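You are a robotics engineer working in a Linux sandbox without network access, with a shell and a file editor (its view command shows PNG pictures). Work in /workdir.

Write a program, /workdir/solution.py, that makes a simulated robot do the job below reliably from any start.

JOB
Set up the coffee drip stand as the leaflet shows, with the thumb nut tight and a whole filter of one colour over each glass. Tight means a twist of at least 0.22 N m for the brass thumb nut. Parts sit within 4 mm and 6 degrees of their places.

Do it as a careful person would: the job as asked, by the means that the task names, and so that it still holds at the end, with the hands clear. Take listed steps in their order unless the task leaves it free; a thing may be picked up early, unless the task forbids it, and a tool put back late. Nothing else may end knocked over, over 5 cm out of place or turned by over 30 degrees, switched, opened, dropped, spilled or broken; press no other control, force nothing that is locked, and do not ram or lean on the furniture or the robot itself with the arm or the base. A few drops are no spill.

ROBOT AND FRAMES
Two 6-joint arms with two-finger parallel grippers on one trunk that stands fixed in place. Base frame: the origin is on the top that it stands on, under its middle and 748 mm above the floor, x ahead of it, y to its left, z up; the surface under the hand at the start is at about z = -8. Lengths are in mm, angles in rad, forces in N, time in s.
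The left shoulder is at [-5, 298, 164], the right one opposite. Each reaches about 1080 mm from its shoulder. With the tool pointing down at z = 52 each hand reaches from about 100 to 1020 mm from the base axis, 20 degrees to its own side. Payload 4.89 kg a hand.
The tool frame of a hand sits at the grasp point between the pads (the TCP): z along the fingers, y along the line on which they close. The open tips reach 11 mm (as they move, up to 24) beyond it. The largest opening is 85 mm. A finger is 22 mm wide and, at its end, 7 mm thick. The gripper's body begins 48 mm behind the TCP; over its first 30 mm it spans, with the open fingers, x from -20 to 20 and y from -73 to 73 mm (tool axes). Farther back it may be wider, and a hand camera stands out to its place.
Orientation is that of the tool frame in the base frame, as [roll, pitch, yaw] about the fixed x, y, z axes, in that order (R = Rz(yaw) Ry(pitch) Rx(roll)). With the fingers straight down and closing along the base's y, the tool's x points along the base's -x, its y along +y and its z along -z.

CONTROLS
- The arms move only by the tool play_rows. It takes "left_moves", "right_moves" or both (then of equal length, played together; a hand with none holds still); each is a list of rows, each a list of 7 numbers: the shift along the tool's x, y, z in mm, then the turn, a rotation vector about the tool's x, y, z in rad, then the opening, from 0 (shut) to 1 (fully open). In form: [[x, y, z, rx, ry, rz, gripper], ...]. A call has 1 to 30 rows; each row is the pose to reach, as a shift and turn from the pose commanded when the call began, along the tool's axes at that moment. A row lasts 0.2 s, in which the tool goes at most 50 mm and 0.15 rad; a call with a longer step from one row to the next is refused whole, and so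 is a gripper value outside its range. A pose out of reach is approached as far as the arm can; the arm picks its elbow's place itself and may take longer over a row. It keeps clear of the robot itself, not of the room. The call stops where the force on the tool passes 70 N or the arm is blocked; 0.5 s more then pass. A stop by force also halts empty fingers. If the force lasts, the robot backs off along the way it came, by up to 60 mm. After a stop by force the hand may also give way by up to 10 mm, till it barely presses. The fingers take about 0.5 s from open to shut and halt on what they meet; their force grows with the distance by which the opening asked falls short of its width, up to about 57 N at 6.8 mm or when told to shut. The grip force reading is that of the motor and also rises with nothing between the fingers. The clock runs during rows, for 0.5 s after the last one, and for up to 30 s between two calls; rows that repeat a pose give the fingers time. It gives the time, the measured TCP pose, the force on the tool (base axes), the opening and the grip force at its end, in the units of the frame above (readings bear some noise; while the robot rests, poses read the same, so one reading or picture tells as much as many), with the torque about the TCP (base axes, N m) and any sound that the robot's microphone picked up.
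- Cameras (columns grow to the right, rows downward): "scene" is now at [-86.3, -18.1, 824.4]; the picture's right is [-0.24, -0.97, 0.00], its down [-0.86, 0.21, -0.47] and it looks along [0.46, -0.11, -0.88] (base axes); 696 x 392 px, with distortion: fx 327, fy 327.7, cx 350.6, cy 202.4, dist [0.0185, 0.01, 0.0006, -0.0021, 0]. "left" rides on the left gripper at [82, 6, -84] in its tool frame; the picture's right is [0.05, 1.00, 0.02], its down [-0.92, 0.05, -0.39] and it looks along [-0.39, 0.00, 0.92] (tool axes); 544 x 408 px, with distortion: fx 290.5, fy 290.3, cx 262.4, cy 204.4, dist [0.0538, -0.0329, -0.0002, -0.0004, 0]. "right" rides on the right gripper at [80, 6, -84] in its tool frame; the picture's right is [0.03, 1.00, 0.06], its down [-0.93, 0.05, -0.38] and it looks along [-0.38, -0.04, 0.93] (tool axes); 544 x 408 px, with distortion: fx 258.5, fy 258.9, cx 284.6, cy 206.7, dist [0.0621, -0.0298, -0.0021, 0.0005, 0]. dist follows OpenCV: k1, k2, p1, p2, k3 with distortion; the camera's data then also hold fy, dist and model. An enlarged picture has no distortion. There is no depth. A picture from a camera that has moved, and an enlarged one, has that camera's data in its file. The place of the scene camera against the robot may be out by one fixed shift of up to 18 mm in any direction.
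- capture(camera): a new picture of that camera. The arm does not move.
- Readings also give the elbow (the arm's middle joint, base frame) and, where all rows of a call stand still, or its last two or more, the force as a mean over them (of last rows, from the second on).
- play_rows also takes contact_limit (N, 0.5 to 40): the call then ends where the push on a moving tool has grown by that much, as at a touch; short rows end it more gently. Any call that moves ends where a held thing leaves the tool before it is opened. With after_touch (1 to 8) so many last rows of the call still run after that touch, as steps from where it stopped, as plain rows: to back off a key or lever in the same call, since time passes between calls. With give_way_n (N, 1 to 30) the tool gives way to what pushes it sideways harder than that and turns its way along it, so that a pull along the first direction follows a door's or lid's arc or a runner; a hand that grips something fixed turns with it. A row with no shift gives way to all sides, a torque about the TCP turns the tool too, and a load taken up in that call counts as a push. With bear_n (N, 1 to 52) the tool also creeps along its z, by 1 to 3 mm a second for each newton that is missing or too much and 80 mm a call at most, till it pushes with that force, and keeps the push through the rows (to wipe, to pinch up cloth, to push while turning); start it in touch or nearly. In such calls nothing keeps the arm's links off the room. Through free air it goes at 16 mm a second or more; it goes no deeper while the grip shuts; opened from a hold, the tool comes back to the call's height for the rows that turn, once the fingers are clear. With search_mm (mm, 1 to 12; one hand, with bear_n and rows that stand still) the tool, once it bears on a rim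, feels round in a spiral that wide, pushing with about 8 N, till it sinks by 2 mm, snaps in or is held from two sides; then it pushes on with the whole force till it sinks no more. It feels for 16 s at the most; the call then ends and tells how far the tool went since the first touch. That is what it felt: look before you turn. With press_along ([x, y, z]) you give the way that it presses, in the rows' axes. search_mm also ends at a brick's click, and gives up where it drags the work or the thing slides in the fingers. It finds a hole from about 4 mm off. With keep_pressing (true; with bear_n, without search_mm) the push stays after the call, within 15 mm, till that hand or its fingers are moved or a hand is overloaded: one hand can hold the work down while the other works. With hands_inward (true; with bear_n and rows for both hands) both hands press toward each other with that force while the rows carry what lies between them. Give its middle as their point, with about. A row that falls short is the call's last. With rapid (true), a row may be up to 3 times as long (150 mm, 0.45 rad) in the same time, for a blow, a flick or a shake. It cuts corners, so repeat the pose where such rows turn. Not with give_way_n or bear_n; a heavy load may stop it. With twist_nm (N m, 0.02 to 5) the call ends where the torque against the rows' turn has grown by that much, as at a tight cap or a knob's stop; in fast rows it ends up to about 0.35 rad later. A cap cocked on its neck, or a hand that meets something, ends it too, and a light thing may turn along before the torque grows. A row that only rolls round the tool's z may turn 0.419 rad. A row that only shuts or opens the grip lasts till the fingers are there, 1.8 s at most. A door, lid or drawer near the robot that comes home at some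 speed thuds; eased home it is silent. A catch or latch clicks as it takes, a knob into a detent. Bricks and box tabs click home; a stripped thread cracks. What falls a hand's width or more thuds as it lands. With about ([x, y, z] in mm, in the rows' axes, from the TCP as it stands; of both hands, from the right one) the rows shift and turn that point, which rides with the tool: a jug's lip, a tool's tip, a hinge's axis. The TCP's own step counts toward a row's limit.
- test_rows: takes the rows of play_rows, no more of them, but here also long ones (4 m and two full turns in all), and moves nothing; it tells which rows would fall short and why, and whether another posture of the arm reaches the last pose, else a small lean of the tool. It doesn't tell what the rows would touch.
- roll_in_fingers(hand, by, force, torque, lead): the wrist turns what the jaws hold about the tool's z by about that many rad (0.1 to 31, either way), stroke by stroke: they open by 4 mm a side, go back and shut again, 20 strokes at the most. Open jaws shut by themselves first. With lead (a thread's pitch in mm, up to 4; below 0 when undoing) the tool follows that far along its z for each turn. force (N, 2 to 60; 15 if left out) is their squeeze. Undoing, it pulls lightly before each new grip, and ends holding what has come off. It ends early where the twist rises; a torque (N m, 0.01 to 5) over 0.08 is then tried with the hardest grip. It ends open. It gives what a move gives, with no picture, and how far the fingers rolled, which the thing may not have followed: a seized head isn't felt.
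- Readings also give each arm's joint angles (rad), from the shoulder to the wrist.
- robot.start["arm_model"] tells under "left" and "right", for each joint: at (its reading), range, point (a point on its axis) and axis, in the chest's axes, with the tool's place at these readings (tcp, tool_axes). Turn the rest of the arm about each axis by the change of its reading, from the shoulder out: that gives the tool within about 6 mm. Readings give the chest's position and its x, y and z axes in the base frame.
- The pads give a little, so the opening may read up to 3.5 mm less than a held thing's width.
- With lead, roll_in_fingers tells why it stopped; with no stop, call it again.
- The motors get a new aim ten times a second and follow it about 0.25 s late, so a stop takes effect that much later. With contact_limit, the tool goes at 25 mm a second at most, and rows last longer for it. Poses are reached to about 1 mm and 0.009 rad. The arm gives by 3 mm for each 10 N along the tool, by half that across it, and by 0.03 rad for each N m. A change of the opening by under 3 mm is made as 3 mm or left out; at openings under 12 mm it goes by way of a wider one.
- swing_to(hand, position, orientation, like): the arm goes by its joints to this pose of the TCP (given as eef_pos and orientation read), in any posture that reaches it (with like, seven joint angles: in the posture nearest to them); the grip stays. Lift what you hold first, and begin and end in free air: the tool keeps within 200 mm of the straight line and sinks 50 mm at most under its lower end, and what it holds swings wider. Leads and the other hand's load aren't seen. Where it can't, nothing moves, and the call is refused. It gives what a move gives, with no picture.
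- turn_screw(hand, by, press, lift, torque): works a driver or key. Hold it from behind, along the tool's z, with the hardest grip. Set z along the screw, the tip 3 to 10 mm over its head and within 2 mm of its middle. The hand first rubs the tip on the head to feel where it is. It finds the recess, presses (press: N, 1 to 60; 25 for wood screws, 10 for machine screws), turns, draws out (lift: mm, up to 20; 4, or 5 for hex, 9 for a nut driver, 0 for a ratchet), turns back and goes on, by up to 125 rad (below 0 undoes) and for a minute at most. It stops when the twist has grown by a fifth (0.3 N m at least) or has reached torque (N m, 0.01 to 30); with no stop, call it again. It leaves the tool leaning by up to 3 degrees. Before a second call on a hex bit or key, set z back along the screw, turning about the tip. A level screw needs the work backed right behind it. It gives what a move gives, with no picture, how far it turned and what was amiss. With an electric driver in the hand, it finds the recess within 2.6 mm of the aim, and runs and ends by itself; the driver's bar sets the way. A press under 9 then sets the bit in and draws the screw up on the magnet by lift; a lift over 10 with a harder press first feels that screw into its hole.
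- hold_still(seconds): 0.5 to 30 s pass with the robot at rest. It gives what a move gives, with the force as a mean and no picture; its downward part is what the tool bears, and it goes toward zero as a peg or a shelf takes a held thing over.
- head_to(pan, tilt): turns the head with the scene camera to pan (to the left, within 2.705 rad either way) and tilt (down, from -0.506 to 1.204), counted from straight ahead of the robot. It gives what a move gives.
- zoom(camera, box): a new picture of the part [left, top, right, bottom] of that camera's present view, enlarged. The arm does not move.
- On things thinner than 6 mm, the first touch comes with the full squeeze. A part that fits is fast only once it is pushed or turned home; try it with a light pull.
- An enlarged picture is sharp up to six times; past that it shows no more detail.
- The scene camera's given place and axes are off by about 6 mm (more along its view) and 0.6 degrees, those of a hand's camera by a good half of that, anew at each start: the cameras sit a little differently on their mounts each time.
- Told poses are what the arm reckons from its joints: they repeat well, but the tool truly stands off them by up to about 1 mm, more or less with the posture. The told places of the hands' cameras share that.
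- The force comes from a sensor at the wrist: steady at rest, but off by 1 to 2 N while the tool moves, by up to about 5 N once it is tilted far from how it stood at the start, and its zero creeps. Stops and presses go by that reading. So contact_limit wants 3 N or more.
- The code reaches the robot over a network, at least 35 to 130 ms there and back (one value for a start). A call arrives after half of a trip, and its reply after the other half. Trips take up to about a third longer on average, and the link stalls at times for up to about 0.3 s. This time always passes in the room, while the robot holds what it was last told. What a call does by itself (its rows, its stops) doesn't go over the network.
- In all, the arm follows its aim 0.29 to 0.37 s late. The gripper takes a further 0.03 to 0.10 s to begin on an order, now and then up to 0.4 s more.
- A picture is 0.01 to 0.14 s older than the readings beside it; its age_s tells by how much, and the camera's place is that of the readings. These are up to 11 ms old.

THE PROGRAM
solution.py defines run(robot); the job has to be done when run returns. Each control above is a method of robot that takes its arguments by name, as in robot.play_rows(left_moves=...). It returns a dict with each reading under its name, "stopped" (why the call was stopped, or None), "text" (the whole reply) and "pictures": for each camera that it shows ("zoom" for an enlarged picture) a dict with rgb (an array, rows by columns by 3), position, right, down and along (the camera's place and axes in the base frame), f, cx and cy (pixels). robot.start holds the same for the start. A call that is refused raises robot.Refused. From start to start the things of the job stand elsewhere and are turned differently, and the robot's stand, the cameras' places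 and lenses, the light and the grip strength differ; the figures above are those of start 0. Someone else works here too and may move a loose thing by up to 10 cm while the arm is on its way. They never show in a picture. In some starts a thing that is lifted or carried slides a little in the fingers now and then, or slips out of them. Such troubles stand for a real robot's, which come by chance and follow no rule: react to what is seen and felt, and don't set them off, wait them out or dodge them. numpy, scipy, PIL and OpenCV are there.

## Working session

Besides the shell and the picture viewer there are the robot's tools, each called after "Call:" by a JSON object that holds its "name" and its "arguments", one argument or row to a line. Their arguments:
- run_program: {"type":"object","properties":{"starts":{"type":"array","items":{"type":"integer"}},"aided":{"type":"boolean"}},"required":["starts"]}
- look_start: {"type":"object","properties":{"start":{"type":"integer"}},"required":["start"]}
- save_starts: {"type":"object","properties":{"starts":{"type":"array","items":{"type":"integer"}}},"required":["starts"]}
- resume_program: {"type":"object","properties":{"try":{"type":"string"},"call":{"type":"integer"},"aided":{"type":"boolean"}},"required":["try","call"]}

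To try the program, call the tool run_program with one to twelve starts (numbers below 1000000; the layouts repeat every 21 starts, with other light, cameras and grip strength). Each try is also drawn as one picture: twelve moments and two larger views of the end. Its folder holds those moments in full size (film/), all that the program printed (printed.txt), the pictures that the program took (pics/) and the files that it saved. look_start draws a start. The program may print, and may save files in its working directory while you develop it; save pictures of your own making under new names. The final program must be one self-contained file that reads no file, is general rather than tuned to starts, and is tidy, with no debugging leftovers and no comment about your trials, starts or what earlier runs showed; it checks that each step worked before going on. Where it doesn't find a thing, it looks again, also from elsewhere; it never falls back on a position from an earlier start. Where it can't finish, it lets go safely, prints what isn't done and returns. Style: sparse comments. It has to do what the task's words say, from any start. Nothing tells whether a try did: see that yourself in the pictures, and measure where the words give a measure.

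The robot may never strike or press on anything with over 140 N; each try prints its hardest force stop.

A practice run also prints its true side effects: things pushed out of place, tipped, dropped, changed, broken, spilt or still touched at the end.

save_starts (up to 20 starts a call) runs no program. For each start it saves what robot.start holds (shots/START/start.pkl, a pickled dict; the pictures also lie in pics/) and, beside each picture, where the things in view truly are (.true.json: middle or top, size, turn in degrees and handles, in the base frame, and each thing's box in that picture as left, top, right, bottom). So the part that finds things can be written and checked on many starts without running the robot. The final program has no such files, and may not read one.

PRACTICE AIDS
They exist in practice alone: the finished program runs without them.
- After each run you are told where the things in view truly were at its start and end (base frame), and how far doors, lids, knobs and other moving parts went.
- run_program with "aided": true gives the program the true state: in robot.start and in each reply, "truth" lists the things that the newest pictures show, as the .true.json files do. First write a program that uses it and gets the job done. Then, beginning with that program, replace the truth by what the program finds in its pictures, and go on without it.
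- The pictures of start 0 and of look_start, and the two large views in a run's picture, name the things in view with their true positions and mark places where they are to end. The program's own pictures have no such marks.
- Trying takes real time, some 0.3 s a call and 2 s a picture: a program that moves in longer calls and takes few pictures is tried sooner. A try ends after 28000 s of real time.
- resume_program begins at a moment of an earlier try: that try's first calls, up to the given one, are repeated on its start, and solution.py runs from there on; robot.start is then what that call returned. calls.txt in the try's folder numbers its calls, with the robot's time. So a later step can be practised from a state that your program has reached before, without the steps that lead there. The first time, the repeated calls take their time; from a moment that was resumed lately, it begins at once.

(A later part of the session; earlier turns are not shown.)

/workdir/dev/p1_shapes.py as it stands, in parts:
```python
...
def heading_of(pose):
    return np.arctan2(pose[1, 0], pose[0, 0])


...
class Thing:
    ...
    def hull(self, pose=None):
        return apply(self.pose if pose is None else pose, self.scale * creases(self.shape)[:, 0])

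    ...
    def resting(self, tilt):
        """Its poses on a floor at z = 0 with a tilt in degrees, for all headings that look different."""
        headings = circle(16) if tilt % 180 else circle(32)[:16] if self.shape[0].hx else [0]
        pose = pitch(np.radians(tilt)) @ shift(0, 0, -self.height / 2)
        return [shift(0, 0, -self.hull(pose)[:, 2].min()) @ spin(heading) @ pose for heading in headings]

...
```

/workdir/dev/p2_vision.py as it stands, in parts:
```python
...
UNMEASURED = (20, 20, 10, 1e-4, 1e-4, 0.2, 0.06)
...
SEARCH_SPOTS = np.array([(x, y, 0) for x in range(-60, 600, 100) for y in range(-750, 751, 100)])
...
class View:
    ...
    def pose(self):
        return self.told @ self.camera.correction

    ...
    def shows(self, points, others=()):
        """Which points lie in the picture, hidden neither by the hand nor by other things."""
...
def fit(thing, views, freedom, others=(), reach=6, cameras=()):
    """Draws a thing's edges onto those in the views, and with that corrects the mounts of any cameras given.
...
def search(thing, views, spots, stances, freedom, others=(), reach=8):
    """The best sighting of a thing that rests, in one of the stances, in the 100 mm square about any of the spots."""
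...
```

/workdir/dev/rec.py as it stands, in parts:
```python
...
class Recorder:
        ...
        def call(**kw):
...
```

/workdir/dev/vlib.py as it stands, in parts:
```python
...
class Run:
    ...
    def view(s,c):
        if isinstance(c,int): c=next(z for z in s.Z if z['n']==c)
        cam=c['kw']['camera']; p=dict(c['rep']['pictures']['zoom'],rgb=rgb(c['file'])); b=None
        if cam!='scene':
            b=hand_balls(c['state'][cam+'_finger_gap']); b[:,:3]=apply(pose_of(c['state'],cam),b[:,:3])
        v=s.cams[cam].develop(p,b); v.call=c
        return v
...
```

```bash
cd /workdir; sed -n 290,540p dev/p4_job.py; cat dev/rec.py; cat dev/summ.py; cat dev/vlib.py; cat dev/ed.py; cat dev/data.py; cat dev/mont.py
```

```text
        self.parts[:2] = sorted(self.parts[:2], key=lambda glass: np.inf if glass.pose is None else
                                min(norm(glass.middle - arm.foot) for arm in self.arms))

    # ------------------------------------------------------------ handling

    def plan(self, part, tried):
        """The best grasp of a part that can also set it on its seat, unlike those tried."""
        grip, things = GRIPS[part.kind], self.things(part)
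        options = np.array([(heading, lean, height)
                            for height in grip.heights for lean in LEANS for heading in part.headings])
        frames = np.array([part.grip(*option) for option in options])
        poses, leans = part.pose @ frames, abs(options[:, 1])
        costs = 8 * leans + 3 * (leans > grip.lean) - options[:, 2] / 4 + 3 * abs(poses[:, 2, 1])
        costs += sum(5 * (poses[:, :3, 1] @ pose[:3, 1]) ** 4 for pose in tried)
        floor = Thing("floor", pose=shift(0, 0, part.hull()[:, 2].min()))
        grasps = []
        for arm in self.arms:
            margins, twists, _ = arm.posture(poses)
            at_seat = np.min([arm.posture(shift(0, 0, rise) @ part.seat @ frames)[0] for rise in (0, 70)], axis=0)
            at_seat = np.repeat(at_seat.reshape(-1, len(part.headings)).max(1), len(part.headings))
            margins = np.min([margins, arm.posture(hover(poses))[0], at_seat - 5], axis=0)
            usable = np.flatnonzero((margins > 0) & (poses[:, 2, 2] < -0.55) & arm.calibrated)
            effort = norm(part.middle - arm.foot) / 120 - 1.5 * (arm is self.arm)
            for spare in (14, 8):
                opening, ends = min(part.width + spare, WIDEST), poses[usable]
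                stages = ends, (ends + hover(ends)) / 2, hover(ends)
                gaps = np.min([arm.clearance(stage, things, opening) for stage in stages], axis=0)
                merits = np.minimum(gaps, 6) + np.minimum(gaps, 20) / 10 + spare / 4 - effort
                merits += (np.minimum(margins, 10) / 10 - 0.4 * abs(twists) - costs)[usable]
                clear = (gaps > -2) & (arm.clearance(ends, [floor], opening) > 0)
                grasps += [Grasp(merit, arm, pose, opening) for merit, pose in zip(merits[clear], ends[clear])]
        if not grasps:
            raise Trouble("no hand can get at it")
        return max(grasps, key=lambda grasp: grasp.merit)

    def pinned_end(self, bridge, view):
        """The end of the bridge, 1 or -1, on which something lies, or 0."""
        covered = []
        for side in (1, -1):
            points = apply(bridge.pose, bridge.scale * (36 * ring(40) + (side * SPAN, 0, 12)))
            covered.append(np.mean((view.tint("wooden", points) < -0.1) & view.shows(points, self.things(bridge))))
        return int(covered[0] > covered[1] + 0.08) - int(covered[1] > covered[0] + 0.08)

    def pick(self, part, tried):
        self.use(min((arm for arm in self.arms if arm.calibrated),
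                     key=lambda arm: norm(part.middle - arm.foot) - 180 * (arm is self.arm)))
        views = self.inspect(part, -0.1)
        pinned = self.pinned_end(part, views[0]) if part.kind == "bridge" else 0
        _, arm, grasp, opening = self.plan(part, tried)
        hold = inverse(grasp) @ part.pose
        self.use(arm)
        arm.travel([hover(grasp)], self.obstacles(arm), opening)
        views.append(arm.look(part.hull()))
        found = refine(part, views, LOOSE, self.things(part))
        if not part.accept(found, FAINT) or refine(part, views[1:], LOOSE, self.things(part)).score < 0.4:
            raise Trouble("it has moved")
        supposed = grasp @ hold
        if len(part.headings) > 2:
            tipped = frame(swing(supposed[:3, 2], part.pose[:3, 2]), part.pose[:3, 3])
            part.pose = tipped @ shift(*-supposed[:3, 3]) @ supposed
        grasp = part.pose @ inverse(hold)
        if arm.is_off(hover(grasp), 5, 0.06):
            arm.line(hover(grasp))
        arm.line(grasp, 5, contact_limit=6)
        tried.append(grasp)
        if arm.is_off(grasp, 4.5, 0.1):
            raise Trouble("the fingers met something on their way")
        if not self.is_still_there(part, LOOSE, self.things(part)):
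            raise Trouble("it has moved")
        arm.open_to(part.width - 4.5)
        print(f"  grip {arm.side} lean {np.pi - tilt_of(hold):.2f} gap {arm.gap - part.width:.1f} sq {arm.squeeze} F {arm.force} pinned {pinned}")  # DEV
        if not arm.holds(part.width):
            raise Trouble("the fingers missed it")
        arm.load, arm.hold = part, hold
        if pinned:
            arm.line(shift(*-45 * pinned * part.pose[:3, 0]) @ arm.pose, 8, contact_limit=15)
        arm.taken_at = arm.pose
        arm.rise(100, 16)

    def landing(self, part):
        """The tool's pose that seats the held part, and how far above that the hand has to let go."""
        arm = self.arm
        ends = np.array([part.seat @ spin(heading) @ inverse(arm.hold) for heading in part.headings])
        margins, twists, _ = arm.posture(ends)
        margins = np.minimum(margins, arm.posture(shift(0, 0, 60) @ ends)[0])
        for drop in np.arange(0, SEATS[part.kind].depth * part.scale, 2):
            gaps = arm.clearance(shift(0, 0, drop) @ ends, self.obstacles(arm), part.width + 6, with_load=False)
            usable = (margins > 0) & (gaps > 2)
            if usable.any():
                merits = np.minimum(gaps, 12) / 2 - abs(twists - arm.twist(arm.pose))
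                return ends[usable][merits[usable].argmax()], drop
        raise Trouble("the hand cannot seat it as it is held")

    def feel_in(self, part, end, drop):
        """Lowers the held part, at places round the supposed one, till it sinks into its seat."""
        arm, seat, rim = self.arm, SEATS[part.kind], -np.inf
        for probe in PROBES:
            start, bottom = (shift(*(probe + z * UP)) @ end for z in (arm.pose[2, 3] - end[2, 3], drop or -6))
            touched = arm.play(paced(straight(start, bottom), 3), contact_limit=4)
            height = arm.pose[2, 3] - end[2, 3]
            print(f"  touch {touched} {height:.1f} drop {drop} at {(arm.pose - end)[:2, 3].round(1)}")  # DEV
            if not touched and not self.is_still_there(part.support, SLIDING, self.things(part.support)):
                break
            if height < max(seat.slack + drop, rim - 0.6 * seat.depth):
                return
            if height < seat.depth + 4:
                rim = max(rim, height)
            arm.rise(6)
        raise Trouble("it does not go into its seat")

    def place(self, part):
        arm, support = self.arm, part.support
        for second_look in (False, True):
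            self.go_view(part.seat[:3, 3], 170 + SEATS[part.kind].depth + part.height, 0, arm.twist(self.landing(part)[0]))
            part.pose = arm.pose @ arm.hold
            if not arm.holds(part.width) or not self.is_still_there(part, HELD, ()):
                raise Trouble("it has slipped")
            arm.hold = inverse(arm.pose) @ part.pose
            if self.is_still_there(support, SLIDING, [*self.things(support), part]):
                break
            if second_look:
                raise Trouble(f"the {support} is not where it was")
            self.refind_stand()
        end, drop = self.landing(part)
        above = shift(0, 0, SEATS[part.kind].depth * part.scale + 20) @ end
        arm.travel([above], self.obstacles(arm))
        self.feel_in(part, end, drop)
        arm.open_to(part.width + 6)
        arm.load, part.pose = None, part.seat
        arm.rise(SEATS[part.kind].depth + 30, 20)

    def confirm(self, part, sunk=0):
        """Makes sure, if in doubt from a second side, that a part sits on its seat."""
        views = ()
        for lean in (-0.2, 0.2):
            views = self.inspect(part, lean, views)
            if len(views) > 1:
                self.is_still_there(part.support, SLIDING, self.things(part.support))
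            seat = shift(0, 0, -sunk) @ part.seat
            error = part.middle - part.at(seat).middle
            print(f"  sits {error.round(1)} tilt {tilt_of(part.pose):.2f}")  # DEV
            if norm(error[:2]) < 3.3 and abs(error[2]) < 4 and tilt_of(part.pose) < max(0.08, 2.5 / part.radius):
                part.pose = shift(*part.middle[:2], seat[2, 3]) @ spin(heading_of(part.pose))
                part.seated = True
                return
        raise Trouble("it does not sit right")

    def tighten(self, nut):
        """Runs the nut down the thread stroke by stroke, then twists it tight while pressing the stand down."""
        arm = self.arm
        grip = shift(*nut.middle[:2], nut.seat[2, 3] - THREAD * nut.scale) @ nut.grip(0, 0, 8)
        wound = grip @ spin(arm.twist(grip) - 2.7)
        arm.travel([shift(0, 0, 40) @ wound], self.obstacles(arm), nut.width + 12)
        arm.line(wound, 5, contact_limit=6)
        for _ in range(16):
            arm.open_to(nut.width - 4.5)
            if not arm.holds(nut.width):
                raise Trouble("the fingers missed it")
            stop = arm.roll(5.0, 0.34, bear_n=4, twist_nm=0.15)
            print("  stroke", arm.pose[:3, 3].round(1), arm.force, arm.torque[2], (stop or "")[:70])  # DEV
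            if stop and self.twist_tight():
                arm.open_to(nut.width + 12)
                arm.rise(50)
                return
            arm.open_to(nut.width + 10)
            arm.roll(arm.twist(arm.pose) - 2.7, 0.41)
            arm.line(wound)
        raise Trouble("it does not get tight")

    def twist_tight(self):
        arm = self.arm
        arm.open_to(0)
        for count in range(8):
            arm.send(np.outer((0, 0, 0, 1, 2, 3, 3, 3), [0, 0, 0, 0, 0, 0.04]), bear_n=15)
            print("  tight", arm.force, arm.torque[2])  # DEV
            if arm.torque[2] > TIGHT or (count > 1 and arm.torque[2] < 0.1):
                break
        return arm.torque[2] > TIGHT

    def let_go(self):
        """Sets down whatever the hand holds where it came from, and lifts the hand clear."""
        arm, part = self.arm, self.arm.load
        if part and arm.squeeze > 6:
            arm.travel([shift(0, 0, 40) @ arm.taken_at], self.obstacles(arm))
            arm.line(shift(0, 0, -10) @ arm.taken_at, 4, contact_limit=4)
            part.pose = arm.pose @ arm.hold
        elif part:
            part.pose = shift(*(arm.pose @ arm.hold)[:2, 3], self.table) @ spin(heading_of(arm.pose @ arm.hold))
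        arm.load = None
        if arm.squeeze > 6:
            arm.open_to(arm.gap + 10)
        arm.rise(np.clip(340 - arm.pose[2, 3], 0, 70), 20)

    def install(self, part):
        tried = []
        for attempt in range(ATTEMPTS):
            self.robot.tag = str(part); print(f"{self.robot.n} t={self.robot.t:.0f} {part} #{attempt}")  # DEV
            try:
                if not part.seated:
                    if self.calibrate_arms() or part.pose is None or attempt == 3:
                        self.survey()
                        self.find_parts()
                    if part.pose is None:
                        raise Trouble("it was not found")
                    self.pick(part, tried)
                    self.place(part)
                    self.confirm(part)
                else:
                    self.refind_stand()
                    self.inspect(part, -0.2)
                if part.kind == "nut":
                    self.tighten(part)
                    self.refind_stand()
                    part.pose = shift(0, 0, -THREAD * part.scale) @ part.seat
                    self.confirm(part, THREAD * part.scale)
                return
            except Trouble as trouble:
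                print(f"{part}: {trouble}")
                self.let_go()
        raise Trouble(f"the {part} could not be fitted")

    def withdraw(self):
        with suppress(Trouble):
            self.let_go()
        with suppress(Trouble):
            self.park(self.arm)


def run(robot):
    job = Job(robot)
    done = 0
    try:
        job.prepare()
        for part in job.parts:
            job.install(part)
            done += 1
        print("The drip stand is set up.")
    except Trouble as trouble:
        print(f"Stopped, as {trouble}. Not done: {', '.join(map(str, job.parts[done:]))}.")
    finally:
        job.withdraw()


import pickle as _pk, sys as _sys, time as _time
class Recorder:
    """dev only: logs all calls and replies"""
    def __init__(s, robot):
        s._r=robot; s.start=robot.start; s.Refused=robot.Refused; s.n=0; s.truth={}; s.t0=_time.time(); s.tag=''; s.t=0
        s.f=open('log.txt','w'); s._note(robot.start); s._dump('start',{},robot.start,[])
    def _note(s,rep):
        gl=[t for t in rep.get('truth') or [] if t['name']=='tasting glass']
        for t in rep.get('truth') or []:
            if t['name']!='tasting glass': s.truth[t['name']]=t
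        s.glasses=gl
    def _dump(s,name,kw,rep,stack):
        rep=dict(rep); rep['pictures']={c:{k:v for k,v in p.items() if k!='rgb'} for c,p in rep.get('pictures',{}).items()}
        with open('calls.pkl','ab') as f: _pk.dump(dict(n=s.n,name=name,kw=kw,rep=rep,stack=stack,tag=s.tag),f)
    def __getattr__(s,name):
        def call(**kw):
            f=_sys._getframe(1); stack=[]
            while f and f.f_code.co_name!='run': stack.append(f.f_code.co_name); f=f.f_back
            rep=getattr(s._r,name)(**kw); s.n+=1; s._note(rep); s._dump(name,kw,rep,stack); s.t=rep.get('t',s.t)
            h=kw.get('hand') or ('left' if 'left_moves' in kw else 'right' if 'right_moves' in kw else None)
            line=f"{s.n} t={s.t} real={_time.time()-s.t0:.0f} {name} {'<'.join(stack[:4])} [{s.tag}] { {k:(len(v) if 'moves' in k else v) for k,v in kw.items()} }"
            if h and h+'_eef_pos' in rep: line+=f" {rep[h+'_eef_pos']} gap {rep[h+'_finger_gap']} sq {rep[h+'_finger_force']} F{rep[h+'_force']} T{rep[h+'_wrist_torque']}"
            ex={k:v for k,v in rep.items() if not k.startswith(('left_','right_','chest','head','left joints','right joints','stopped in')) and k not in('text','truth','pictures','t','taken') and v}
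            print(line,ex or '',file=s.f,flush=True)
            return rep
        return call
def note(part,found,least):
    t=found.thing; who=_sys._getframe(2).f_code.co_name
    if who=='is_still_there': who=_sys._getframe(3).f_code.co_name+'?'
    if t.pose is None: print(f'  {who} {part} none'); return
    print(f"  {who} {part} {found.score:.2f}{'' if found.score>least else ' LOW'} {t.middle.round(1)} tilt {np.degrees(tilt_of(t.pose)):.0f}",'' if part.pose is None else f'd {(t.middle-part.middle).round(1)}')
np.set_printoptions(suppress=True)
_run=run
def run(robot):
    import contextlib, traceback
    with open('out.txt','w',buffering=1) as f, contextlib.redirect_stdout(f):
        try: _run(Recorder(robot))
        except Exception: traceback.print_exc(file=f); print('CRASH',file=_sys.stderr)
"""summ.py PREFIX: condensed view of runs/PREFIX*/out.txt"""
import sys,glob,re
for d in sorted(glob.glob(f'/workdir/runs/{sys.argv[1]}*'),key=lambda d:int(d.split('start')[1])):
    L=open(d+'/out.txt').read().splitlines(); last=open(d+'/log.txt').read().splitlines()[-1].split()
    sits=[[float(x) for x in re.findall(r'-?\d+\.\d*',l)] for l in L if l.startswith('  sits')]
    print('==',d.split('/')[-1],*last[:3],'| cal',[l.split()[2] for l in L if l.startswith('calibrated')],'strokes',sum('stroke' in l for l in L),'tight',[l.split()[-1] for l in L if l.startswith('  tight')],'drops',[l.split()[4] for l in L if l.startswith('  touch') and l.split()[4]!='0.0'],'maxlean',max([l.split()[3] for l in L if l.startswith('  grip')],default=0),'|',L[-1][:150])
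    head=''; touches=[]
    for l in L[:-1]:
        w=l.split()
        if not w: continue
        if w[0]=='touch': touches.append(w[2]+('' if w[1]=='True' else 'n')); continue
        if touches and not w[0].startswith('feel'):
            if len(touches)>1 or ('bridge' in head and float(touches[0].strip('n'))>3): print('   ',head,'touches',*touches)
            touches=[]
        if re.match(r'\d+ t=',l): head=l; continue
        m=re.search(r' (\d\.\d\d)( LOW)? \[',l)
        if l.startswith(('leaflet','calibrated')) or 'by_feet' in l or 'stroke' in l or w[0]=='tight': continue
        if w[0]=='sits':
            x=[float(v) for v in re.findall(r'-?\d+\.\d*',l)]
            if (x[0]**2+x[1]**2)**.5>2.2 or abs(x[2])>3 or x[3]>.07: print('   ',head,l)
        elif w[0]=='grip':
            if w[-1]!='0' or float(w[7])<12: print('   ',head,l)
        elif not m or float(m.group(1))<.55: print('   ',head.split(' ')[0],l[:130].strip())
import sys,time; sys.path.insert(0,'/workdir/dev')
from data import *
from mont import mont
for _f in ('p1_shapes','p2_vision','p3_arm'): exec(compile(open(f'/workdir/dev/{_f}.py').read(),f'/workdir/dev/{_f}.py','exec'))
np.set_printoptions(suppress=True,precision=2,linewidth=200)
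AIDED=['011_start6','011_start7','011_start12','011_start17']+['012_start%d'%s for s in (2,5,8,13,16,18,19)]
def pose_of(r,s): return frame(Rotation.from_euler('xyz',r[s+'_orientation']).as_rotvec(),r[s+'_eef_pos'])
class Run:
    def __init__(s,name):
        s.name=name; s.C=calls(name); s.start=s.C[0]['rep']
        s.cams={c:Camera(s,c,s.start['pictures'][c],pose_of(s.start,c) if c!='scene' else np.eye(4)) for c in ('left','right','scene')}
        s.Z=[c for c in s.C if c['name']=='zoom']
        s.scale=next((t['size'][0]/260 for c in s.C for t in c['rep'].get('truth') or [] if t['name']=='phin stand base'),1)
        try:
            cal=pickle.load(open(f'/workdir/dev/cal/{name}.pkl','rb')); s.scale=cal['scale']; s.base=Thing('base','wooden',cal['base'],s.scale)
            for c in ('left','right'): s.cams[c].correction=cal[c]; s.cams[c].table_colours=cal[c+'w']
        except FileNotFoundError: pass
    def view(s,c):
        if isinstance(c,int): c=next(z for z in s.Z if z['n']==c)
        cam=c['kw']['camera']; p=dict(c['rep']['pictures']['zoom'],rgb=rgb(c['file'])); b=None
        if cam!='scene':
            b=hand_balls(c['state'][cam+'_finger_gap']); b[:,:3]=apply(pose_of(c['state'],cam),b[:,:3])
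        v=s.cams[cam].develop(p,b); v.call=c
        return v
    def views(s,tag): return [s.view(c) for c in s.Z if c['tag'].startswith(tag)]
    def truth(s,c):
        out=[]
        for t in c['rep'].get('truth') or []:
            w=t['name'].split(); kind=w[-1]
            if kind not in GRIPS and kind!='base': continue
            th=Thing(kind,{'phin':'wooden','filter':'wooden','tasting':'clear'}.get(w[0],w[0]),None,s.scale)
            th.pose=shift(*t['centre'])@spin(np.radians(t['yaw']))@shift(0,0,-th.height/2); th.q=t; out.append(th)
        return out
def draw(view,things,others=(),k=1,offset=0,crop=None):
    im=cv2.resize(view.rgb[...,::-1],None,fx=k,fy=k,interpolation=cv2.INTER_CUBIC)
    for t in things:
        o=view.outline(t,[x for x in others if x is not t])
        if not len(o[0]): continue
        px=(view.trace(t,o,offset)[1]+.5)*k-.5
        for p in px: cv2.circle(im,tuple((p*8).round().astype(int).tolist()),8,(255,255,0),-1,cv2.LINE_AA,3)
    if crop:
        c=view.project(things[0].middle)*k; r=(things[0].radius*1.3+things[0].height*.3)/view.grain(things[0].middle)*k; z=crop/2/r
        im=cv2.warpAffine(im,np.float32([[z,0,crop/2-c[0]*z],[0,z,crop/2-c[1]*z]]),(crop,crop))
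    return im
def edit(path, pairs):
    s=open(path).read()
    for a,b in pairs:
        assert a in s,(path,a)
        s=s.replace(a,b)
    open(path,'w').write(s)
import pickle,glob,cv2,numpy as np,os
def calls(run):
    run=run if run.startswith('/') else '/workdir/runs/'+run
    out=[]
    with open(run+'/calls.pkl','rb') as f:
        while True:
            try: out.append(pickle.load(f))
            except EOFError: break
    files=sorted(glob.glob(run+'/pics/*_zoom.png'),key=lambda p:int(os.path.basename(p).split('_')[0]))
    z=[c for c in out if c['name']=='zoom']
    assert len(z)==len(files),(len(z),len(files))
    last=out[0]['rep']
    for c,f in zip(z,files): c['file']=f
    for c in out:
        if 'left_eef_pos' in c['rep']: last=c['rep']
        c['state']=last
    for k,p in out[0]['rep']['pictures'].items(): p['rgb']=rgb(run+f'/pics/000_{k}.png')
    return out
def rgb(f): return cv2.imread(f)[...,::-1].copy()
import cv2,numpy as np,sys
def mont(ims,cols,out='/workdir/m.png',scale=1,labels=None):
    ims=[cv2.imread(i) if isinstance(i,str) else i for i in ims]
    ims=[np.ascontiguousarray(cv2.cvtColor(i,cv2.COLOR_GRAY2BGR) if i.ndim==2 else i) for i in ims]
    if scale!=1: ims=[cv2.resize(i,None,fx=scale,fy=scale,interpolation=cv2.INTER_AREA if scale<1 else cv2.INTER_CUBIC) for i in ims]
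    h=max(i.shape[0] for i in ims);w=max(i.shape[1] for i in ims)
    rows=(len(ims)+cols-1)//cols
    M=np.zeros((rows*h,cols*w,3),np.uint8)
    for k,i in enumerate(ims):
        y,x=k//cols*h,k%cols*w
        M[y:y+i.shape[0],x:x+i.shape[1]]=i
        if labels:
            cv2.putText(M,str(labels[k]),(x+3,y+13),0,0.42,(0,0,0),3); cv2.putText(M,str(labels[k]),(x+3,y+13),0,0.42,(0,255,255),1)
    cv2.imwrite(out,M)
if __name__=='__main__':
    mont(sys.argv[3:],int(sys.argv[1]),scale=float(sys.argv[2]))
```

```bash
cd /workdir; ls runs | tail -20; cat tab.py
```

```text
011_start17
011_start6
011_start7
012_start13
012_start15
012_start16
012_start18
012_start19
012_start2
012_start5
012_start8
013_start18
014_start7
015_start13
015_start15
015_start19
015_start20
015_start3
015_start6
016_start7
import json,pickle,collections,sys,os
def things(s):
    seen={}
    for c in ['scene','left','right']:
        for t in json.load(open(f'shots/{s}/pics/000_{c}.true.json'))['things']:
            seen[(t['name'],tuple(t['centre']))]=t
    return list(seen.values())
if __name__=='__main__':
  for s in [0,21,13,34]:
    print(s)
    for t in things(s): print('  ',t['name'],t['centre'],t.get('size'),t.get('yaw'),t.get('tilt'))
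  for s in sorted(map(int,os.listdir('shots'))):
    print(s,s%21,[(t['name'],t['tilt']) for t in things(s) if (t.get('tilt') or 0)>2])
```

```bash
cd /workdir; python3 dev/summ.py 015 | cut -c1-200 | head -150
```

```text
== 015_start3 394 t=666.6 real=1002 | cal ['0.67', '0.7'] strokes 7 tight ['0.34', '0.17', '0.83'] drops ['14.0', '14.0'] maxlean 0.20 | The drip stand is set up.
     find_parts green chamber 0.51 [ 192.2 -238.    22.9] tilt 3
    80 t=159 clear glass #0 touches 3.4 3.1 3.6 3.4 3.4 3.1 3.1 3.5 2.8 2.9 3.4 3.5 3.1 2.6
    80 clear glass: it does not go into its seat
    143 t=257 wooden bridge #0 touches 12.0
    160 inspect brass nut 0.03 LOW [386.2 177.8 140.8] tilt 4 d [-0.4  0.4  2.2]
    160 inspect brass nut 0.03 LOW [386.2 177.8 140.8] tilt 4 d [-0.4  0.4  2.2]
    160 t=282 brass nut #0   sits [ 1.8 -0.7 -2. ] tilt 0.30
    160 t=282 brass nut #0   sits [ 3.  -1.1 -3.5] tilt 0.34
    160 brass nut: it does not sit right
    185 t=316 brass nut #1   sits [ 0.9 -0.5  3.3] tilt 0.08
== 015_start6 215 t=483.6 real=617 | cal ['0.67', '0.71'] strokes 0 tight [] drops [] maxlean 0.10 | Stopped, as the wooden bridge could not be fitted. Not done: wooden bridge, brass nut, green saucer
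     prepare wooden base 0.30 LOW [ 436.8 -142.8   57.2] tilt 0
     find_parts brass nut 0.51 [247.7 230.2   7.3] tilt 6
    130 wooden bridge: the left arm did not get there: it fell short
    137 wooden bridge: the left arm did not get there: it fell short
    146 wooden bridge: the left arm did not get there: it fell short
    156 wooden bridge: the left arm did not get there: it fell short
    193 wooden bridge: the left arm did not get there: it fell short
    202 wooden bridge: the left arm did not get there: it fell short
== 015_start13 157 t=310.1 real=648 | cal ['0.73', '0.7'] strokes 0 tight [] drops [] maxlean 1.00 | Stopped, as the clear glass could not be fitted. Not done: clear glass, wooden bridge, brass nut, g
     find_parts red chamber 0.53 [188.  637.2  27.2] tilt 3
    79 inspect clear glass 0.28 LOW [ 403.9 -568.1   25.7] tilt 85 d [ 2.5 -6.9 -0.4]
    79 clear glass: it has moved
    87 inspect clear glass 0.15 LOW [ 376.  -500.8   30.6] tilt 69 d [-0.3  5.8  0.5]
    87 clear glass: it has moved
    95 inspect clear glass 0.06 LOW [ 370.5 -630.    28.5] tilt 59 d [0.5 7.1 0.5]
    95 inspect clear glass 0.47 [ 523.4 -505.6   25.2] tilt 100 d [153.4 131.5  -2.8]
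    95 inspect clear glass 0.11 LOW [ 524.4 -514.3   26.2] tilt 83 d [ 1.1 -8.7  1. ]
    95 inspect clear glass 0.35 LOW [ 492.2 -608.3   26.5] tilt 88 d [ 0.4 -7.7 -1.1]
    95 inspect clear glass 0.51 [ 537.7 -686.5   25.8] tilt 107 d [  0.4 -14.6   1.6]
    95 pick clear glass 0.50 [ 537.7 -686.2   26.5] tilt 107 d [0.  0.3 0.7]
    95 pick? clear glass 0.48 [ 538.4 -702.1   27.6] tilt 93 d [  0.7 -15.8   1.1]
    95 t=192 clear glass #2   grip right lean 1.00 gap -4.0 sq 0.0 F [ 0.1 -0.6  1.9] pinned 0
    95 clear glass: the fingers missed it
    112 inspect clear glass 0.04 LOW [635.  381.5  24.6] tilt 89 d [  4.1 -10.4  -0.1]
    112 clear glass: no hand can get at it
    149 clear glass: no hand can get at it
    152 clear glass: no hand can get at it
== 015_start15 418 t=763.8 real=1091 | cal ['0.69', '0.7'] strokes 8 tight ['-0.16', '0.38'] drops ['14.0', '14.0'] maxlean 0.33 | Stopped, as the green lid could not be fitted. Not done: green lid, r
     prepare wooden base 0.52 [393.  139.3  82.4] tilt 0
    214 green chamber: it has moved
    219 inspect green chamber 0.01 LOW [392.2 515.5  32.8] tilt 8 d [-0.3  3.3  1.6]
    295 green lid: the right arm did not get there: it fell short
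    311 green lid: the right arm did not get there: it fell short
    325 green lid: the right arm did not get there: it fell short
    340 green lid: the right arm did not get there: it fell short
    385 green lid: the right arm did not get there: it fell short
    400 green lid: the right arm did not get there: it fell short
== 015_start19 331 t=589.3 real=854 | cal ['0.64', '0.69'] strokes 7 tight ['0.53'] drops ['12.0', '12.0'] maxlean 0.33 | The drip stand is set up.
    103 t=207 wooden bridge #0 touches 22.4 22.2 11.3
== 015_start20 436 t=774.8 real=1190 | cal ['0.73', '0.74'] strokes 7 tight ['0.8'] drops ['14.0', '14.0'] maxlean 0.20 | The drip stand is set up.
     find_parts red chamber 0.54 [344.9 416.5  26.4] tilt 2
    117 inspect brass nut 0.00 LOW [ 153.8 -617.6   11.1] tilt 90 d [0. 0. 0.]
    117 inspect brass nut 0.00 LOW [ 320.2 -585.4   14.7] tilt 90 d [0. 0. 0.]
    117 inspect brass nut 0.00 LOW [ 320.2 -585.4   14.7] tilt 90 d [0. 0. 0.]
    117 inspect brass nut 0.54 [ 327.  -584.3   10.5] tilt 94 d [ 6.8  1.1 -4.2]
    117 brass nut: it has moved
    129 inspect brass nut 0.00 LOW [ 326.8 -584.     7.3] tilt 94 d [0. 0. 0.]
    129 inspect brass nut 0.15 LOW [ 415.  -573.    14.5] tilt 93 d [88.2 11.   7.2]
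    129 inspect brass nut 0.00 LOW [ 326.8 -584.     7.3] tilt 94 d [0. 0. 0.]
    129 inspect brass nut 0.00 LOW [ 326.8 -584.     7.3] tilt 94 d [0. 0. 0.]
    129 inspect brass nut 0.54 [ 325.4 -587.4    5.7] tilt 95 d [-1.3 -3.4 -1.6]
    129 pick brass nut 0.50 [ 325.2 -587.3    3.6] tilt 95 d [-0.2  0.2 -2.1]
    129 brass nut: it has moved
    140 inspect brass nut 0.00 LOW [ 325.2 -587.3    3.6] tilt 95 d [0. 0. 0.]
    140 inspect brass nut 0.35 [ 361.9 -559.9   14.4] tilt 92 d [36.7 27.3 10.8]
    140 inspect brass nut 0.00 LOW [ 361.9 -559.9   14.4] tilt 92 d [0. 0. 0.]
    140 inspect brass nut 0.00 LOW [ 361.9 -559.9   14.4] tilt 92 d [0. 0. 0.]
    140 inspect brass nut 0.52 [ 361.  -566.2   10.9] tilt 93 d [-0.9 -6.3 -3.5]
    140 brass nut: it has moved
    151 find_parts red saucer 0.47 [252.3 407.8  11.3] tilt 2 d [-0.6 -0.3  2.1]
    277 t=483 green chamber #0 touches 6.3 6.5 6.6 6.1 6.1 6.7 6.6 6.2 6.3 6.2 6.4 6.2 6.1 6.0
    277 green chamber: it does not go into its seat
```

```bash
cd /workdir; python3 tab.py | tail -75
```

```text
   drip stand leaflet [627.0, -90.0, 125.0] [420.0, 193.0, 265.0] -84.0 0
   slate parts tray [264.0, 155.0, -2.0] [310.0, 180.0, 12.0] -72.0 0
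   yellow t-shirt [596.0, 345.0, 39.0] None None None
13
   phin stand base [392.0, 225.0, 64.0] [268.0, 113.0, 140.0] -99.0 0
   filter bridge [224.0, 261.0, 0.0] [247.0, 86.0, 12.0] -95.0 0
   green phin saucer [209.0, -12.0, 7.0] [80.0, 80.0, 19.0] 171.0 1
   green phin chamber [216.0, -201.0, 23.0] [53.0, 53.0, 51.0] -89.0 0
   green phin press [308.0, -57.0, 11.0] [46.0, 46.0, 28.0] 20.0 0
   green phin lid [115.0, -107.0, 8.0] [59.0, 59.0, 29.0] 147.0 0
   tasting glass [284.0, 673.0, 29.0] [60.0, 60.0, 77.0] -164.0 81
   red phin chamber [188.0, 636.0, 26.0] [53.0, 53.0, 51.0] -20.0 2
   red phin press [462.0, 539.0, 7.0] [46.0, 46.0, 28.0] -163.0 123
   tasting glass [285.0, -217.0, 36.0] [60.0, 60.0, 77.0] -92.0 0
   brass thumb nut [233.0, 670.0, 7.0] [31.0, 31.0, 16.0] -177.0 2
   drip stand leaflet [642.0, 184.0, 126.0] [420.0, 193.0, 265.0] -82.0 0
   yellow t-shirt [593.0, 701.0, 40.0] None None None
   navy parts tray [259.0, -124.0, -1.0] [337.0, 173.0, 11.0] -89.0 0
   teal shorts [640.0, -233.0, 27.0] None None None
34
   phin stand base [392.0, 225.0, 64.0] [268.0, 113.0, 140.0] -99.0 0
   filter bridge [224.0, 261.0, 0.0] [247.0, 86.0, 12.0] -95.0 0
   green phin saucer [209.0, -12.0, 7.0] [80.0, 80.0, 19.0] 171.0 1
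   green phin chamber [216.0, -201.0, 23.0] [53.0, 53.0, 51.0] -89.0 0
   green phin press [308.0, -57.0, 11.0] [46.0, 46.0, 28.0] 20.0 0
   green phin lid [115.0, -107.0, 8.0] [59.0, 59.0, 29.0] 147.0 0
   tasting glass [281.0, 602.0, 40.0] [60.0, 60.0, 77.0] -87.0 2
   red phin chamber [188.0, 635.0, 26.0] [53.0, 53.0, 51.0] -20.0 2
   red phin press [511.0, 520.0, 8.0] [46.0, 46.0, 28.0] -62.0 0
   red phin lid [183.0, 561.0, 18.0] [59.0, 59.0, 29.0] -5.0 3
   tasting glass [285.0, -217.0, 36.0] [60.0, 60.0, 77.0] -92.0 0
   brass thumb nut [233.0, 672.0, 7.0] [31.0, 31.0, 16.0] -177.0 2
   drip stand leaflet [642.0, 184.0, 126.0] [420.0, 193.0, 265.0] -82.0 0
   navy parts tray [259.0, -124.0, -1.0] [337.0, 173.0, 11.0] -89.0 0
   yellow t-shirt [593.0, 701.0, 40.0] None None None
0 0 []
1 1 [('red phin saucer', 4), ('green phin press', 5)]
2 2 [('red phin saucer', 11)]
3 3 [('green phin chamber', 10)]
4 4 [('red phin saucer', 4)]
5 5 [('tasting glass', 13)]
6 6 [('red phin saucer', 3)]
7 7 []
8 8 [('red phin lid', 3)]
9 9 []
10 10 []
11 11 []
12 12 []
13 13 [('tasting glass', 81), ('red phin press', 123)]
14 14 []
15 15 []
16 16 [('green phin saucer', 15)]
17 17 []
18 18 [('green phin saucer', 4), ('red phin saucer', 13), ('brass thumb nut', 10)]
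19 19 [('green phin saucer', 12), ('brass thumb nut', 8)]
20 20 [('red phin saucer', 12), ('red phin lid', 3)]
21 0 []
22 1 [('red phin saucer', 4), ('green phin press', 5)]
23 2 [('red phin saucer', 11)]
24 3 [('green phin chamber', 10)]
25 4 [('red phin saucer', 4)]
26 5 [('tasting glass', 12)]
27 6 [('red phin saucer', 3), ('green phin saucer', 23)]
28 7 []
29 8 [('red phin lid', 3)]
30 9 []
31 10 []
32 11 []
33 12 []
34 13 [('red phin lid', 3)]
35 14 []
36 15 []
37 16 [('green phin saucer', 15)]
38 17 []
39 18 [('green phin saucer', 4), ('red phin saucer', 9), ('brass thumb nut', 10)]
```

```bash
cd /workdir; for r in 014_start7 015_start3 015_start15 015_start19 015_start20; do echo $r; awk '/^[0-9]+ t=/{h=$4} /^  touch/{printf "%s:%s%s ", h, $3, ($2=="True"?"":"n")} /^  sits/{ } END{print ""}' runs/$r/out.txt | cut -c1-600; done; grep -n -A22 '^160 t=' runs/015_start3/out.txt | cut -c1-150; grep -B1 -A3 'twist_tight' runs/015_start3/log.txt | cut -c1-330 | head -20
```

```text
014_start7
glass:-0.7 glass:-1.4 bridge:-0.6 nut:-0.3 saucer:-0.3 saucer:-0.4 chamber:-0.4 chamber:-0.2 press:17.9n press:18.4n lid:-0.3 lid:-0.8 
015_start3
glass:-2.3 glass:3.4 glass:3.1 glass:3.6 glass:3.4 glass:3.4 glass:3.1 glass:3.1 glass:3.5 glass:2.8 glass:2.9 glass:3.4 glass:3.5 glass:3.1 glass:2.6 glass:-1.0 bridge:12.0 nut:-2.5 nut:-2.2 saucer:-0.4 saucer:-0.3 chamber:-0.8 chamber:-0.9 press:14.2n press:14.3n lid:-0.6 lid:-1.1 
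015_start15
glass:-0.9 glass:-1.0 bridge:-0.7 nut:-2.3 saucer:-0.2 saucer:-0.1 chamber:-0.5 chamber:-0.6 press:13.7n press:13.8n 
015_start19
glass:-1.7 glass:-1.2 bridge:22.4 bridge:22.2 bridge:11.3 nut:-3.8 saucer:-0.3 saucer:-0.5 chamber:-0.8 chamber:-0.7 press:11.8n press:12.1n lid:-0.6 lid:-1.0 
015_start20
glass:-1.1 glass:-0.6 bridge:-0.3 nut:-2.8 saucer:0.3 saucer:-0.1 chamber:6.3 chamber:6.5 chamber:6.6 chamber:6.1 chamber:6.1 chamber:6.7 chamber:6.6 chamber:6.2 chamber:6.3 chamber:6.2 chamber:6.4 chamber:6.2 chamber:6.1 chamber:6.0 chamber:-0.6 chamber:-0.4 press:14.3n press:14.2n lid:-0.4 lid:-0.8 
71:160 t=282 brass nut #0
72-  inspect brass nut 0.95 [386.4 673.    6.5] tilt 6 d [ 0.7 -0.8  0.6]
73-  pick brass nut 0.91 [385.8 672.8   5.1] tilt 1 d [-0.6 -0.2 -1.4]
74-  pick? brass nut 0.93 [385.8 672.8   4.6] tilt 1 d [ 0.  -0.  -0.5]
75-  grip left lean 0.00 gap 1.0 sq 37.9 F [0.1 0.1 0.4] pinned 0
76-  place? brass nut 0.84 [429.4 164.2 212.5] tilt 0 d [ 0.1 -0.1 -2.1]
77-  place? wooden bridge 0.72 [386.6 177.5 115.2] tilt 0 d [ 0.1 -0.2 -0.2]
78-  touch True -2.5 drop 0.0 at [ 0.1 -0.3]
79-  inspect brass nut 0.03 LOW [386.2 177.8 140.8] tilt 4 d [-0.4  0.4  2.2]
80-  inspect brass nut 0.03 LOW [386.2 177.8 140.8] tilt 4 d [-0.4  0.4  2.2]
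81-  inspect brass nut 0.82 [388.4 176.8 136.5] tilt 17 d [ 1.8 -0.7 -2. ]
82-  sits [ 1.8 -0.7 -2. ] tilt 0.30
83-  inspect brass nut 0.77 [389.4 176.6 135.1] tilt 19 d [ 1.  -0.2 -1.5]
84-  confirm? wooden bridge 0.80 [386.3 177.7 115.1] tilt 0 d [-0.3  0.2 -0. ]
85-  sits [ 3.  -1.1 -3.5] tilt 0.34
86-brass nut: it does not sit right
87-185 t=316 brass nut #1
88-  inspect brass nut 0.94 [387.1 176.9 139.3] tilt 9 d [-2.2  0.3  4.3]
89-  pick brass nut 0.83 [386.1 177.3 137.5] tilt 1 d [-1.   0.4 -1.8]
90-  pick? brass nut 0.81 [386.2 177.3 136.7] tilt 0 d [ 0.1 -0.  -0.8]
91-  grip left lean 0.00 gap 1.0 sq 38.0 F [ 0.  -1.8  0.7] pinned 0
92-  place? brass nut 0.86 [428.2 164.  211.3] tilt 0 d [ 0.3 -0.2 -1.8]
93-  place? wooden bridge 0.74 [384.5 178.3 115.1] tilt 0 d [-1.9  0.6 -0.1]
237 t=413.4 real=663 play_rows send<roll<tighten<install [brass nut] {'left_moves': 15, 'bear_n': 4, 'twist_nm': 0.15} [383.9, 178.4, 152.3] gap 28.8 sq 21.2 F[0.4, 0.3, 0.7] T[-0.09, 0.04, -0.22] {'stopped': 'stopped in row 15 (left hand): the torque grew by the amount asked; the commanded pose is now the measured one'}
238 t=414.4 real=666 play_rows send<open_to<twist_tight<tighten [brass nut] {'left_moves': 1} [383.9, 178.4, 152.3] gap 28.8 sq 77.3 F[0.6, -1.5, 1.2] T[0.8, 0.4, -0.01] 
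239 t=416.7 real=672 play_rows send<twist_tight<tighten<install [brass nut] {'left_moves': 8, 'bear_n': 15} [384.0, 178.3, 152.1] gap 28.8 sq 77.1 F[-7.4, 1.2, 18.4] T[0.78, 0.38, 0.34] 
240 t=418.9 real=678 play_rows send<twist_tight<tighten<install [brass nut] {'left_moves': 8, 'bear_n': 15} [383.9, 178.3, 151.8] gap 28.8 sq 76.6 F[-2.1, 2.6, 11.5] T[-0.89, -0.13, 0.17] 
241 t=421.2 real=685 play_rows send<twist_tight<tighten<install [brass nut] {'left_moves': 8, 'bear_n': 15} [384.2, 178.4, 151.5] gap 29.3 sq 77.8 F[-4.5, -0.4, 16.8] T[0.95, 0.25, 0.83] 
242 t=423.1 real=688 play_rows send<open_to<tighten<install [brass nut] {'left_moves': 1} [384.1, 178.4, 151.4] gap 41.5 sq 0.0 F[0.5, 0.3, 0.0] T[-0.05, 0.08, -0.01] 
243 t=424.6 real=689 play_rows send<play<line<rise [brass nut] {'left_moves': 4} [383.9, 178.4, 196.2] gap 42.0 sq 0.1 F[0.3, 0.5, -1.0] T[-0.07, 0.06, -0.04] 
244 t=425.4 real=690 play_rows send<play<line<rise [brass nut] {'left_moves': 1} [383.9, 178.3, 195.9] gap 42.0 sq 0.0 F[0.3, 0.6, -0.8] T[-0.09, 0.05, -0.03] 
```

```bash
cd /workdir/dev; cat > t_c.py <<'E'
from vlib import *
for name in ('015_start6','015_start15','015_start3'):
    R=Run(name)
    Z=[c for c in R.Z if 'survey' in c['stack'] and c['kw']['camera']!='scene']
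    first=[]
    for c in R.Z:
        if 'survey' in c['stack']:
            if c['kw']['camera']=='scene': break
            first.append(c)
    views=[R.view(c) for c in first]
    base=Thing('base','wooden')
    t=time.time()
    found=search(base,views,SEARCH_SPOTS,base.resting(0),UNMEASURED,reach=15)
    print(name,len(views),time.time()-t,search.last[0])
    for s in search.last[1]:
        print('  ',round(s.score,2),s.thing.pose[:3,3],round(np.degrees(heading_of(s.thing.pose))),round(s.thing.scale,3))
    f=fit(found.thing,[v for v in views if v.shows(found.thing.hull()).mean()>.8],UNMEASURED,(),15)
    print('  again',round(f.score,2),f.thing.pose[:3,3],round(f.thing.scale,3),[v.camera.name for v in fit.last[0]],np.round(fit.last[1],1).tolist(),np.round(fit.last[2],2))
    for v in views:
        g=search(base,[v],SEARCH_SPOTS,base.resting(0),UNMEASURED,reach=15)
        if g.score>0: print('    single',v.call['n'],v.camera.name,round(g.score,2),g.thing.pose[:3,3],round(np.degrees(heading_of(g.thing.pose))),round(g.thing.scale,3))
E
python3 t_c.py; grep calibrated ../runs/015_start{6,15,3}/out.txt
```

```text
015_start6 16 12.486910343170166 2352
   0.28 [ 438.1  -148.63  -17.25] 167 0.973
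   0.16 [ 436.38 -150.5   -20.39] 165 0.984
   0.14 [ 440.6  -147.07  -19.84] 168 1.014
   0.3 [ 436.85 -142.83   -7.76] 168 0.959
   0.02 [ 435.68 -164.82  -23.95] 150 1.017
  again 0.49 [ 435.6  -148.66  -17.17] 0.961 ['left', 'right', 'right', 'right', 'right'] [[-1.5, -0.5, 0.4], [0.8, 1.7, -0.3], [1.2, -0.4, 0.3], [1.1, -0.2, 0.0], [-1.7, -0.6, -0.5]] [0.36 0.11 0.67 0.67 0.8 ]
    single 12 left 0.06 [ 188.34 -284.97   -2.08] 91 0.976
    single 13 left 0.11 [ 354.12 -117.4    -0.98] 166 0.994
    single 15 left 0.76 [ 430.33 -135.66   -3.35] 167 0.938
    single 18 left 0.12 [484.14 682.51  -2.89] 0 0.968
    single 21 right 0.71 [ 434.84 -141.49   -3.64] 167 0.943
    single 24 right 0.71 [ 436.53 -146.81   -2.85] 168 0.94
    single 27 right 0.27 [ 433.59 -166.12   -0.28] 160 0.969
    single 28 right 0.84 [ 432.81 -156.47   -1.96] 167 0.93
015_start15 14 11.572394132614136 1968
   0.52 [393.01 139.31  11.07] 145 1.053
   0.04 [391.01 125.55 -12.29] 155 1.06
   0.0 [132.56  13.09 -10.86] 45 1.038
   0.06 [446.24 103.21   1.91] 147 1.018
   0.0 [124.85  30.03  -4.66] 32 0.98
  again 0.6 [392.74 139.65  12.29] 1.052 ['right', 'left', 'left', 'left'] [[-2.6, -1.3, -0.4], [1.7, 0.9, 0.1], [1.8, 1.0, 0.1], [-0.9, -0.5, 0.1]] [0.39 0.67 0.64 0.68]
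    single 10 right 0.13 [308.66 193.     0.97] 146 1.013
    single 12 right 0.18 [459.67  90.72   3.2 ] 145 1.055
    single 13 right 0.62 [387.63 141.7    3.36] 145 1.064
    single 19 left 0.14 [210.64 142.98   1.81] 77 1.049
    single 20 left 0.14 [210.73 142.07   2.48] 77 1.047
    single 22 left 0.74 [396.37 139.43   3.61] 145 1.066
    single 23 left 0.7 [396.35 139.59   3.54] 145 1.066
    single 25 left 0.7 [391.37 134.16   2.4 ] 145 1.071
015_start3 16 13.879256248474121 2624
   0.61 [383.31 178.28  -5.  ] 88 1.042
   0.61 [383.31 178.25  -5.01] 88 1.042
   0.14 [392.84 175.98  -1.04] 82 1.026
   0.07 [382.75 100.97 -15.  ] 89 1.068
   0.06 [407.7  168.68  -7.78] 70 1.016
  again 0.61 [383.4  178.44  -5.23] 1.045 ['right', 'right', 'left', 'left'] [[-1.0, 0.9, -0.4], [0.0, 1.1, 0.7], [-1.1, -1.4, -0.5], [2.1, -0.6, 0.2]] [0.77 0.62 0.52 0.52]
    single 10 right 0.79 [379.52 178.6    0.79] 88 1.029
    single 13 right 0.77 [383.69 179.45   2.46] 88 1.034
    single 14 right 0.74 [383.43 179.23   0.31] 88 1.03
    single 19 right 0.24 [ 448.14 -625.92   -1.01] -4 0.985
    single 20 right 0.24 [ 416.51 -624.19    0.03] -5 0.998
    single 24 left 0.7 [375.81 172.19   1.02] 88 1.017
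    single 26 left 0.14 [365.77 169.4   -1.02] 100 0.99
    single 27 left 0.68 [382.01 173.49   1.29] 88 1.019
    single 29 left 0.65 [386.56 179.16   2.18] 88 1.021
    single 30 left 0.04 [470.1  259.66   1.7 ] 0 1.029
../runs/015_start6/out.txt:calibrated left 0.67 0.957 [ 433.4 -146.2   -5.1]
../runs/015_start6/out.txt:calibrated right 0.71 0.957 [ 433.6 -146.6   -5.4]
../runs/015_start15/out.txt:calibrated left 0.69 1.069 [389.6 140.9  -0.3]
../runs/015_start15/out.txt:calibrated right 0.7 1.069 [389.1 140.4  -0.2]
../runs/015_start3/out.txt:calibrated left 0.67 1.04 [385.9 177.4  -7. ]
../runs/015_start3/out.txt:calibrated right 0.7 1.04 [386.2 178.3  -7.3]
```

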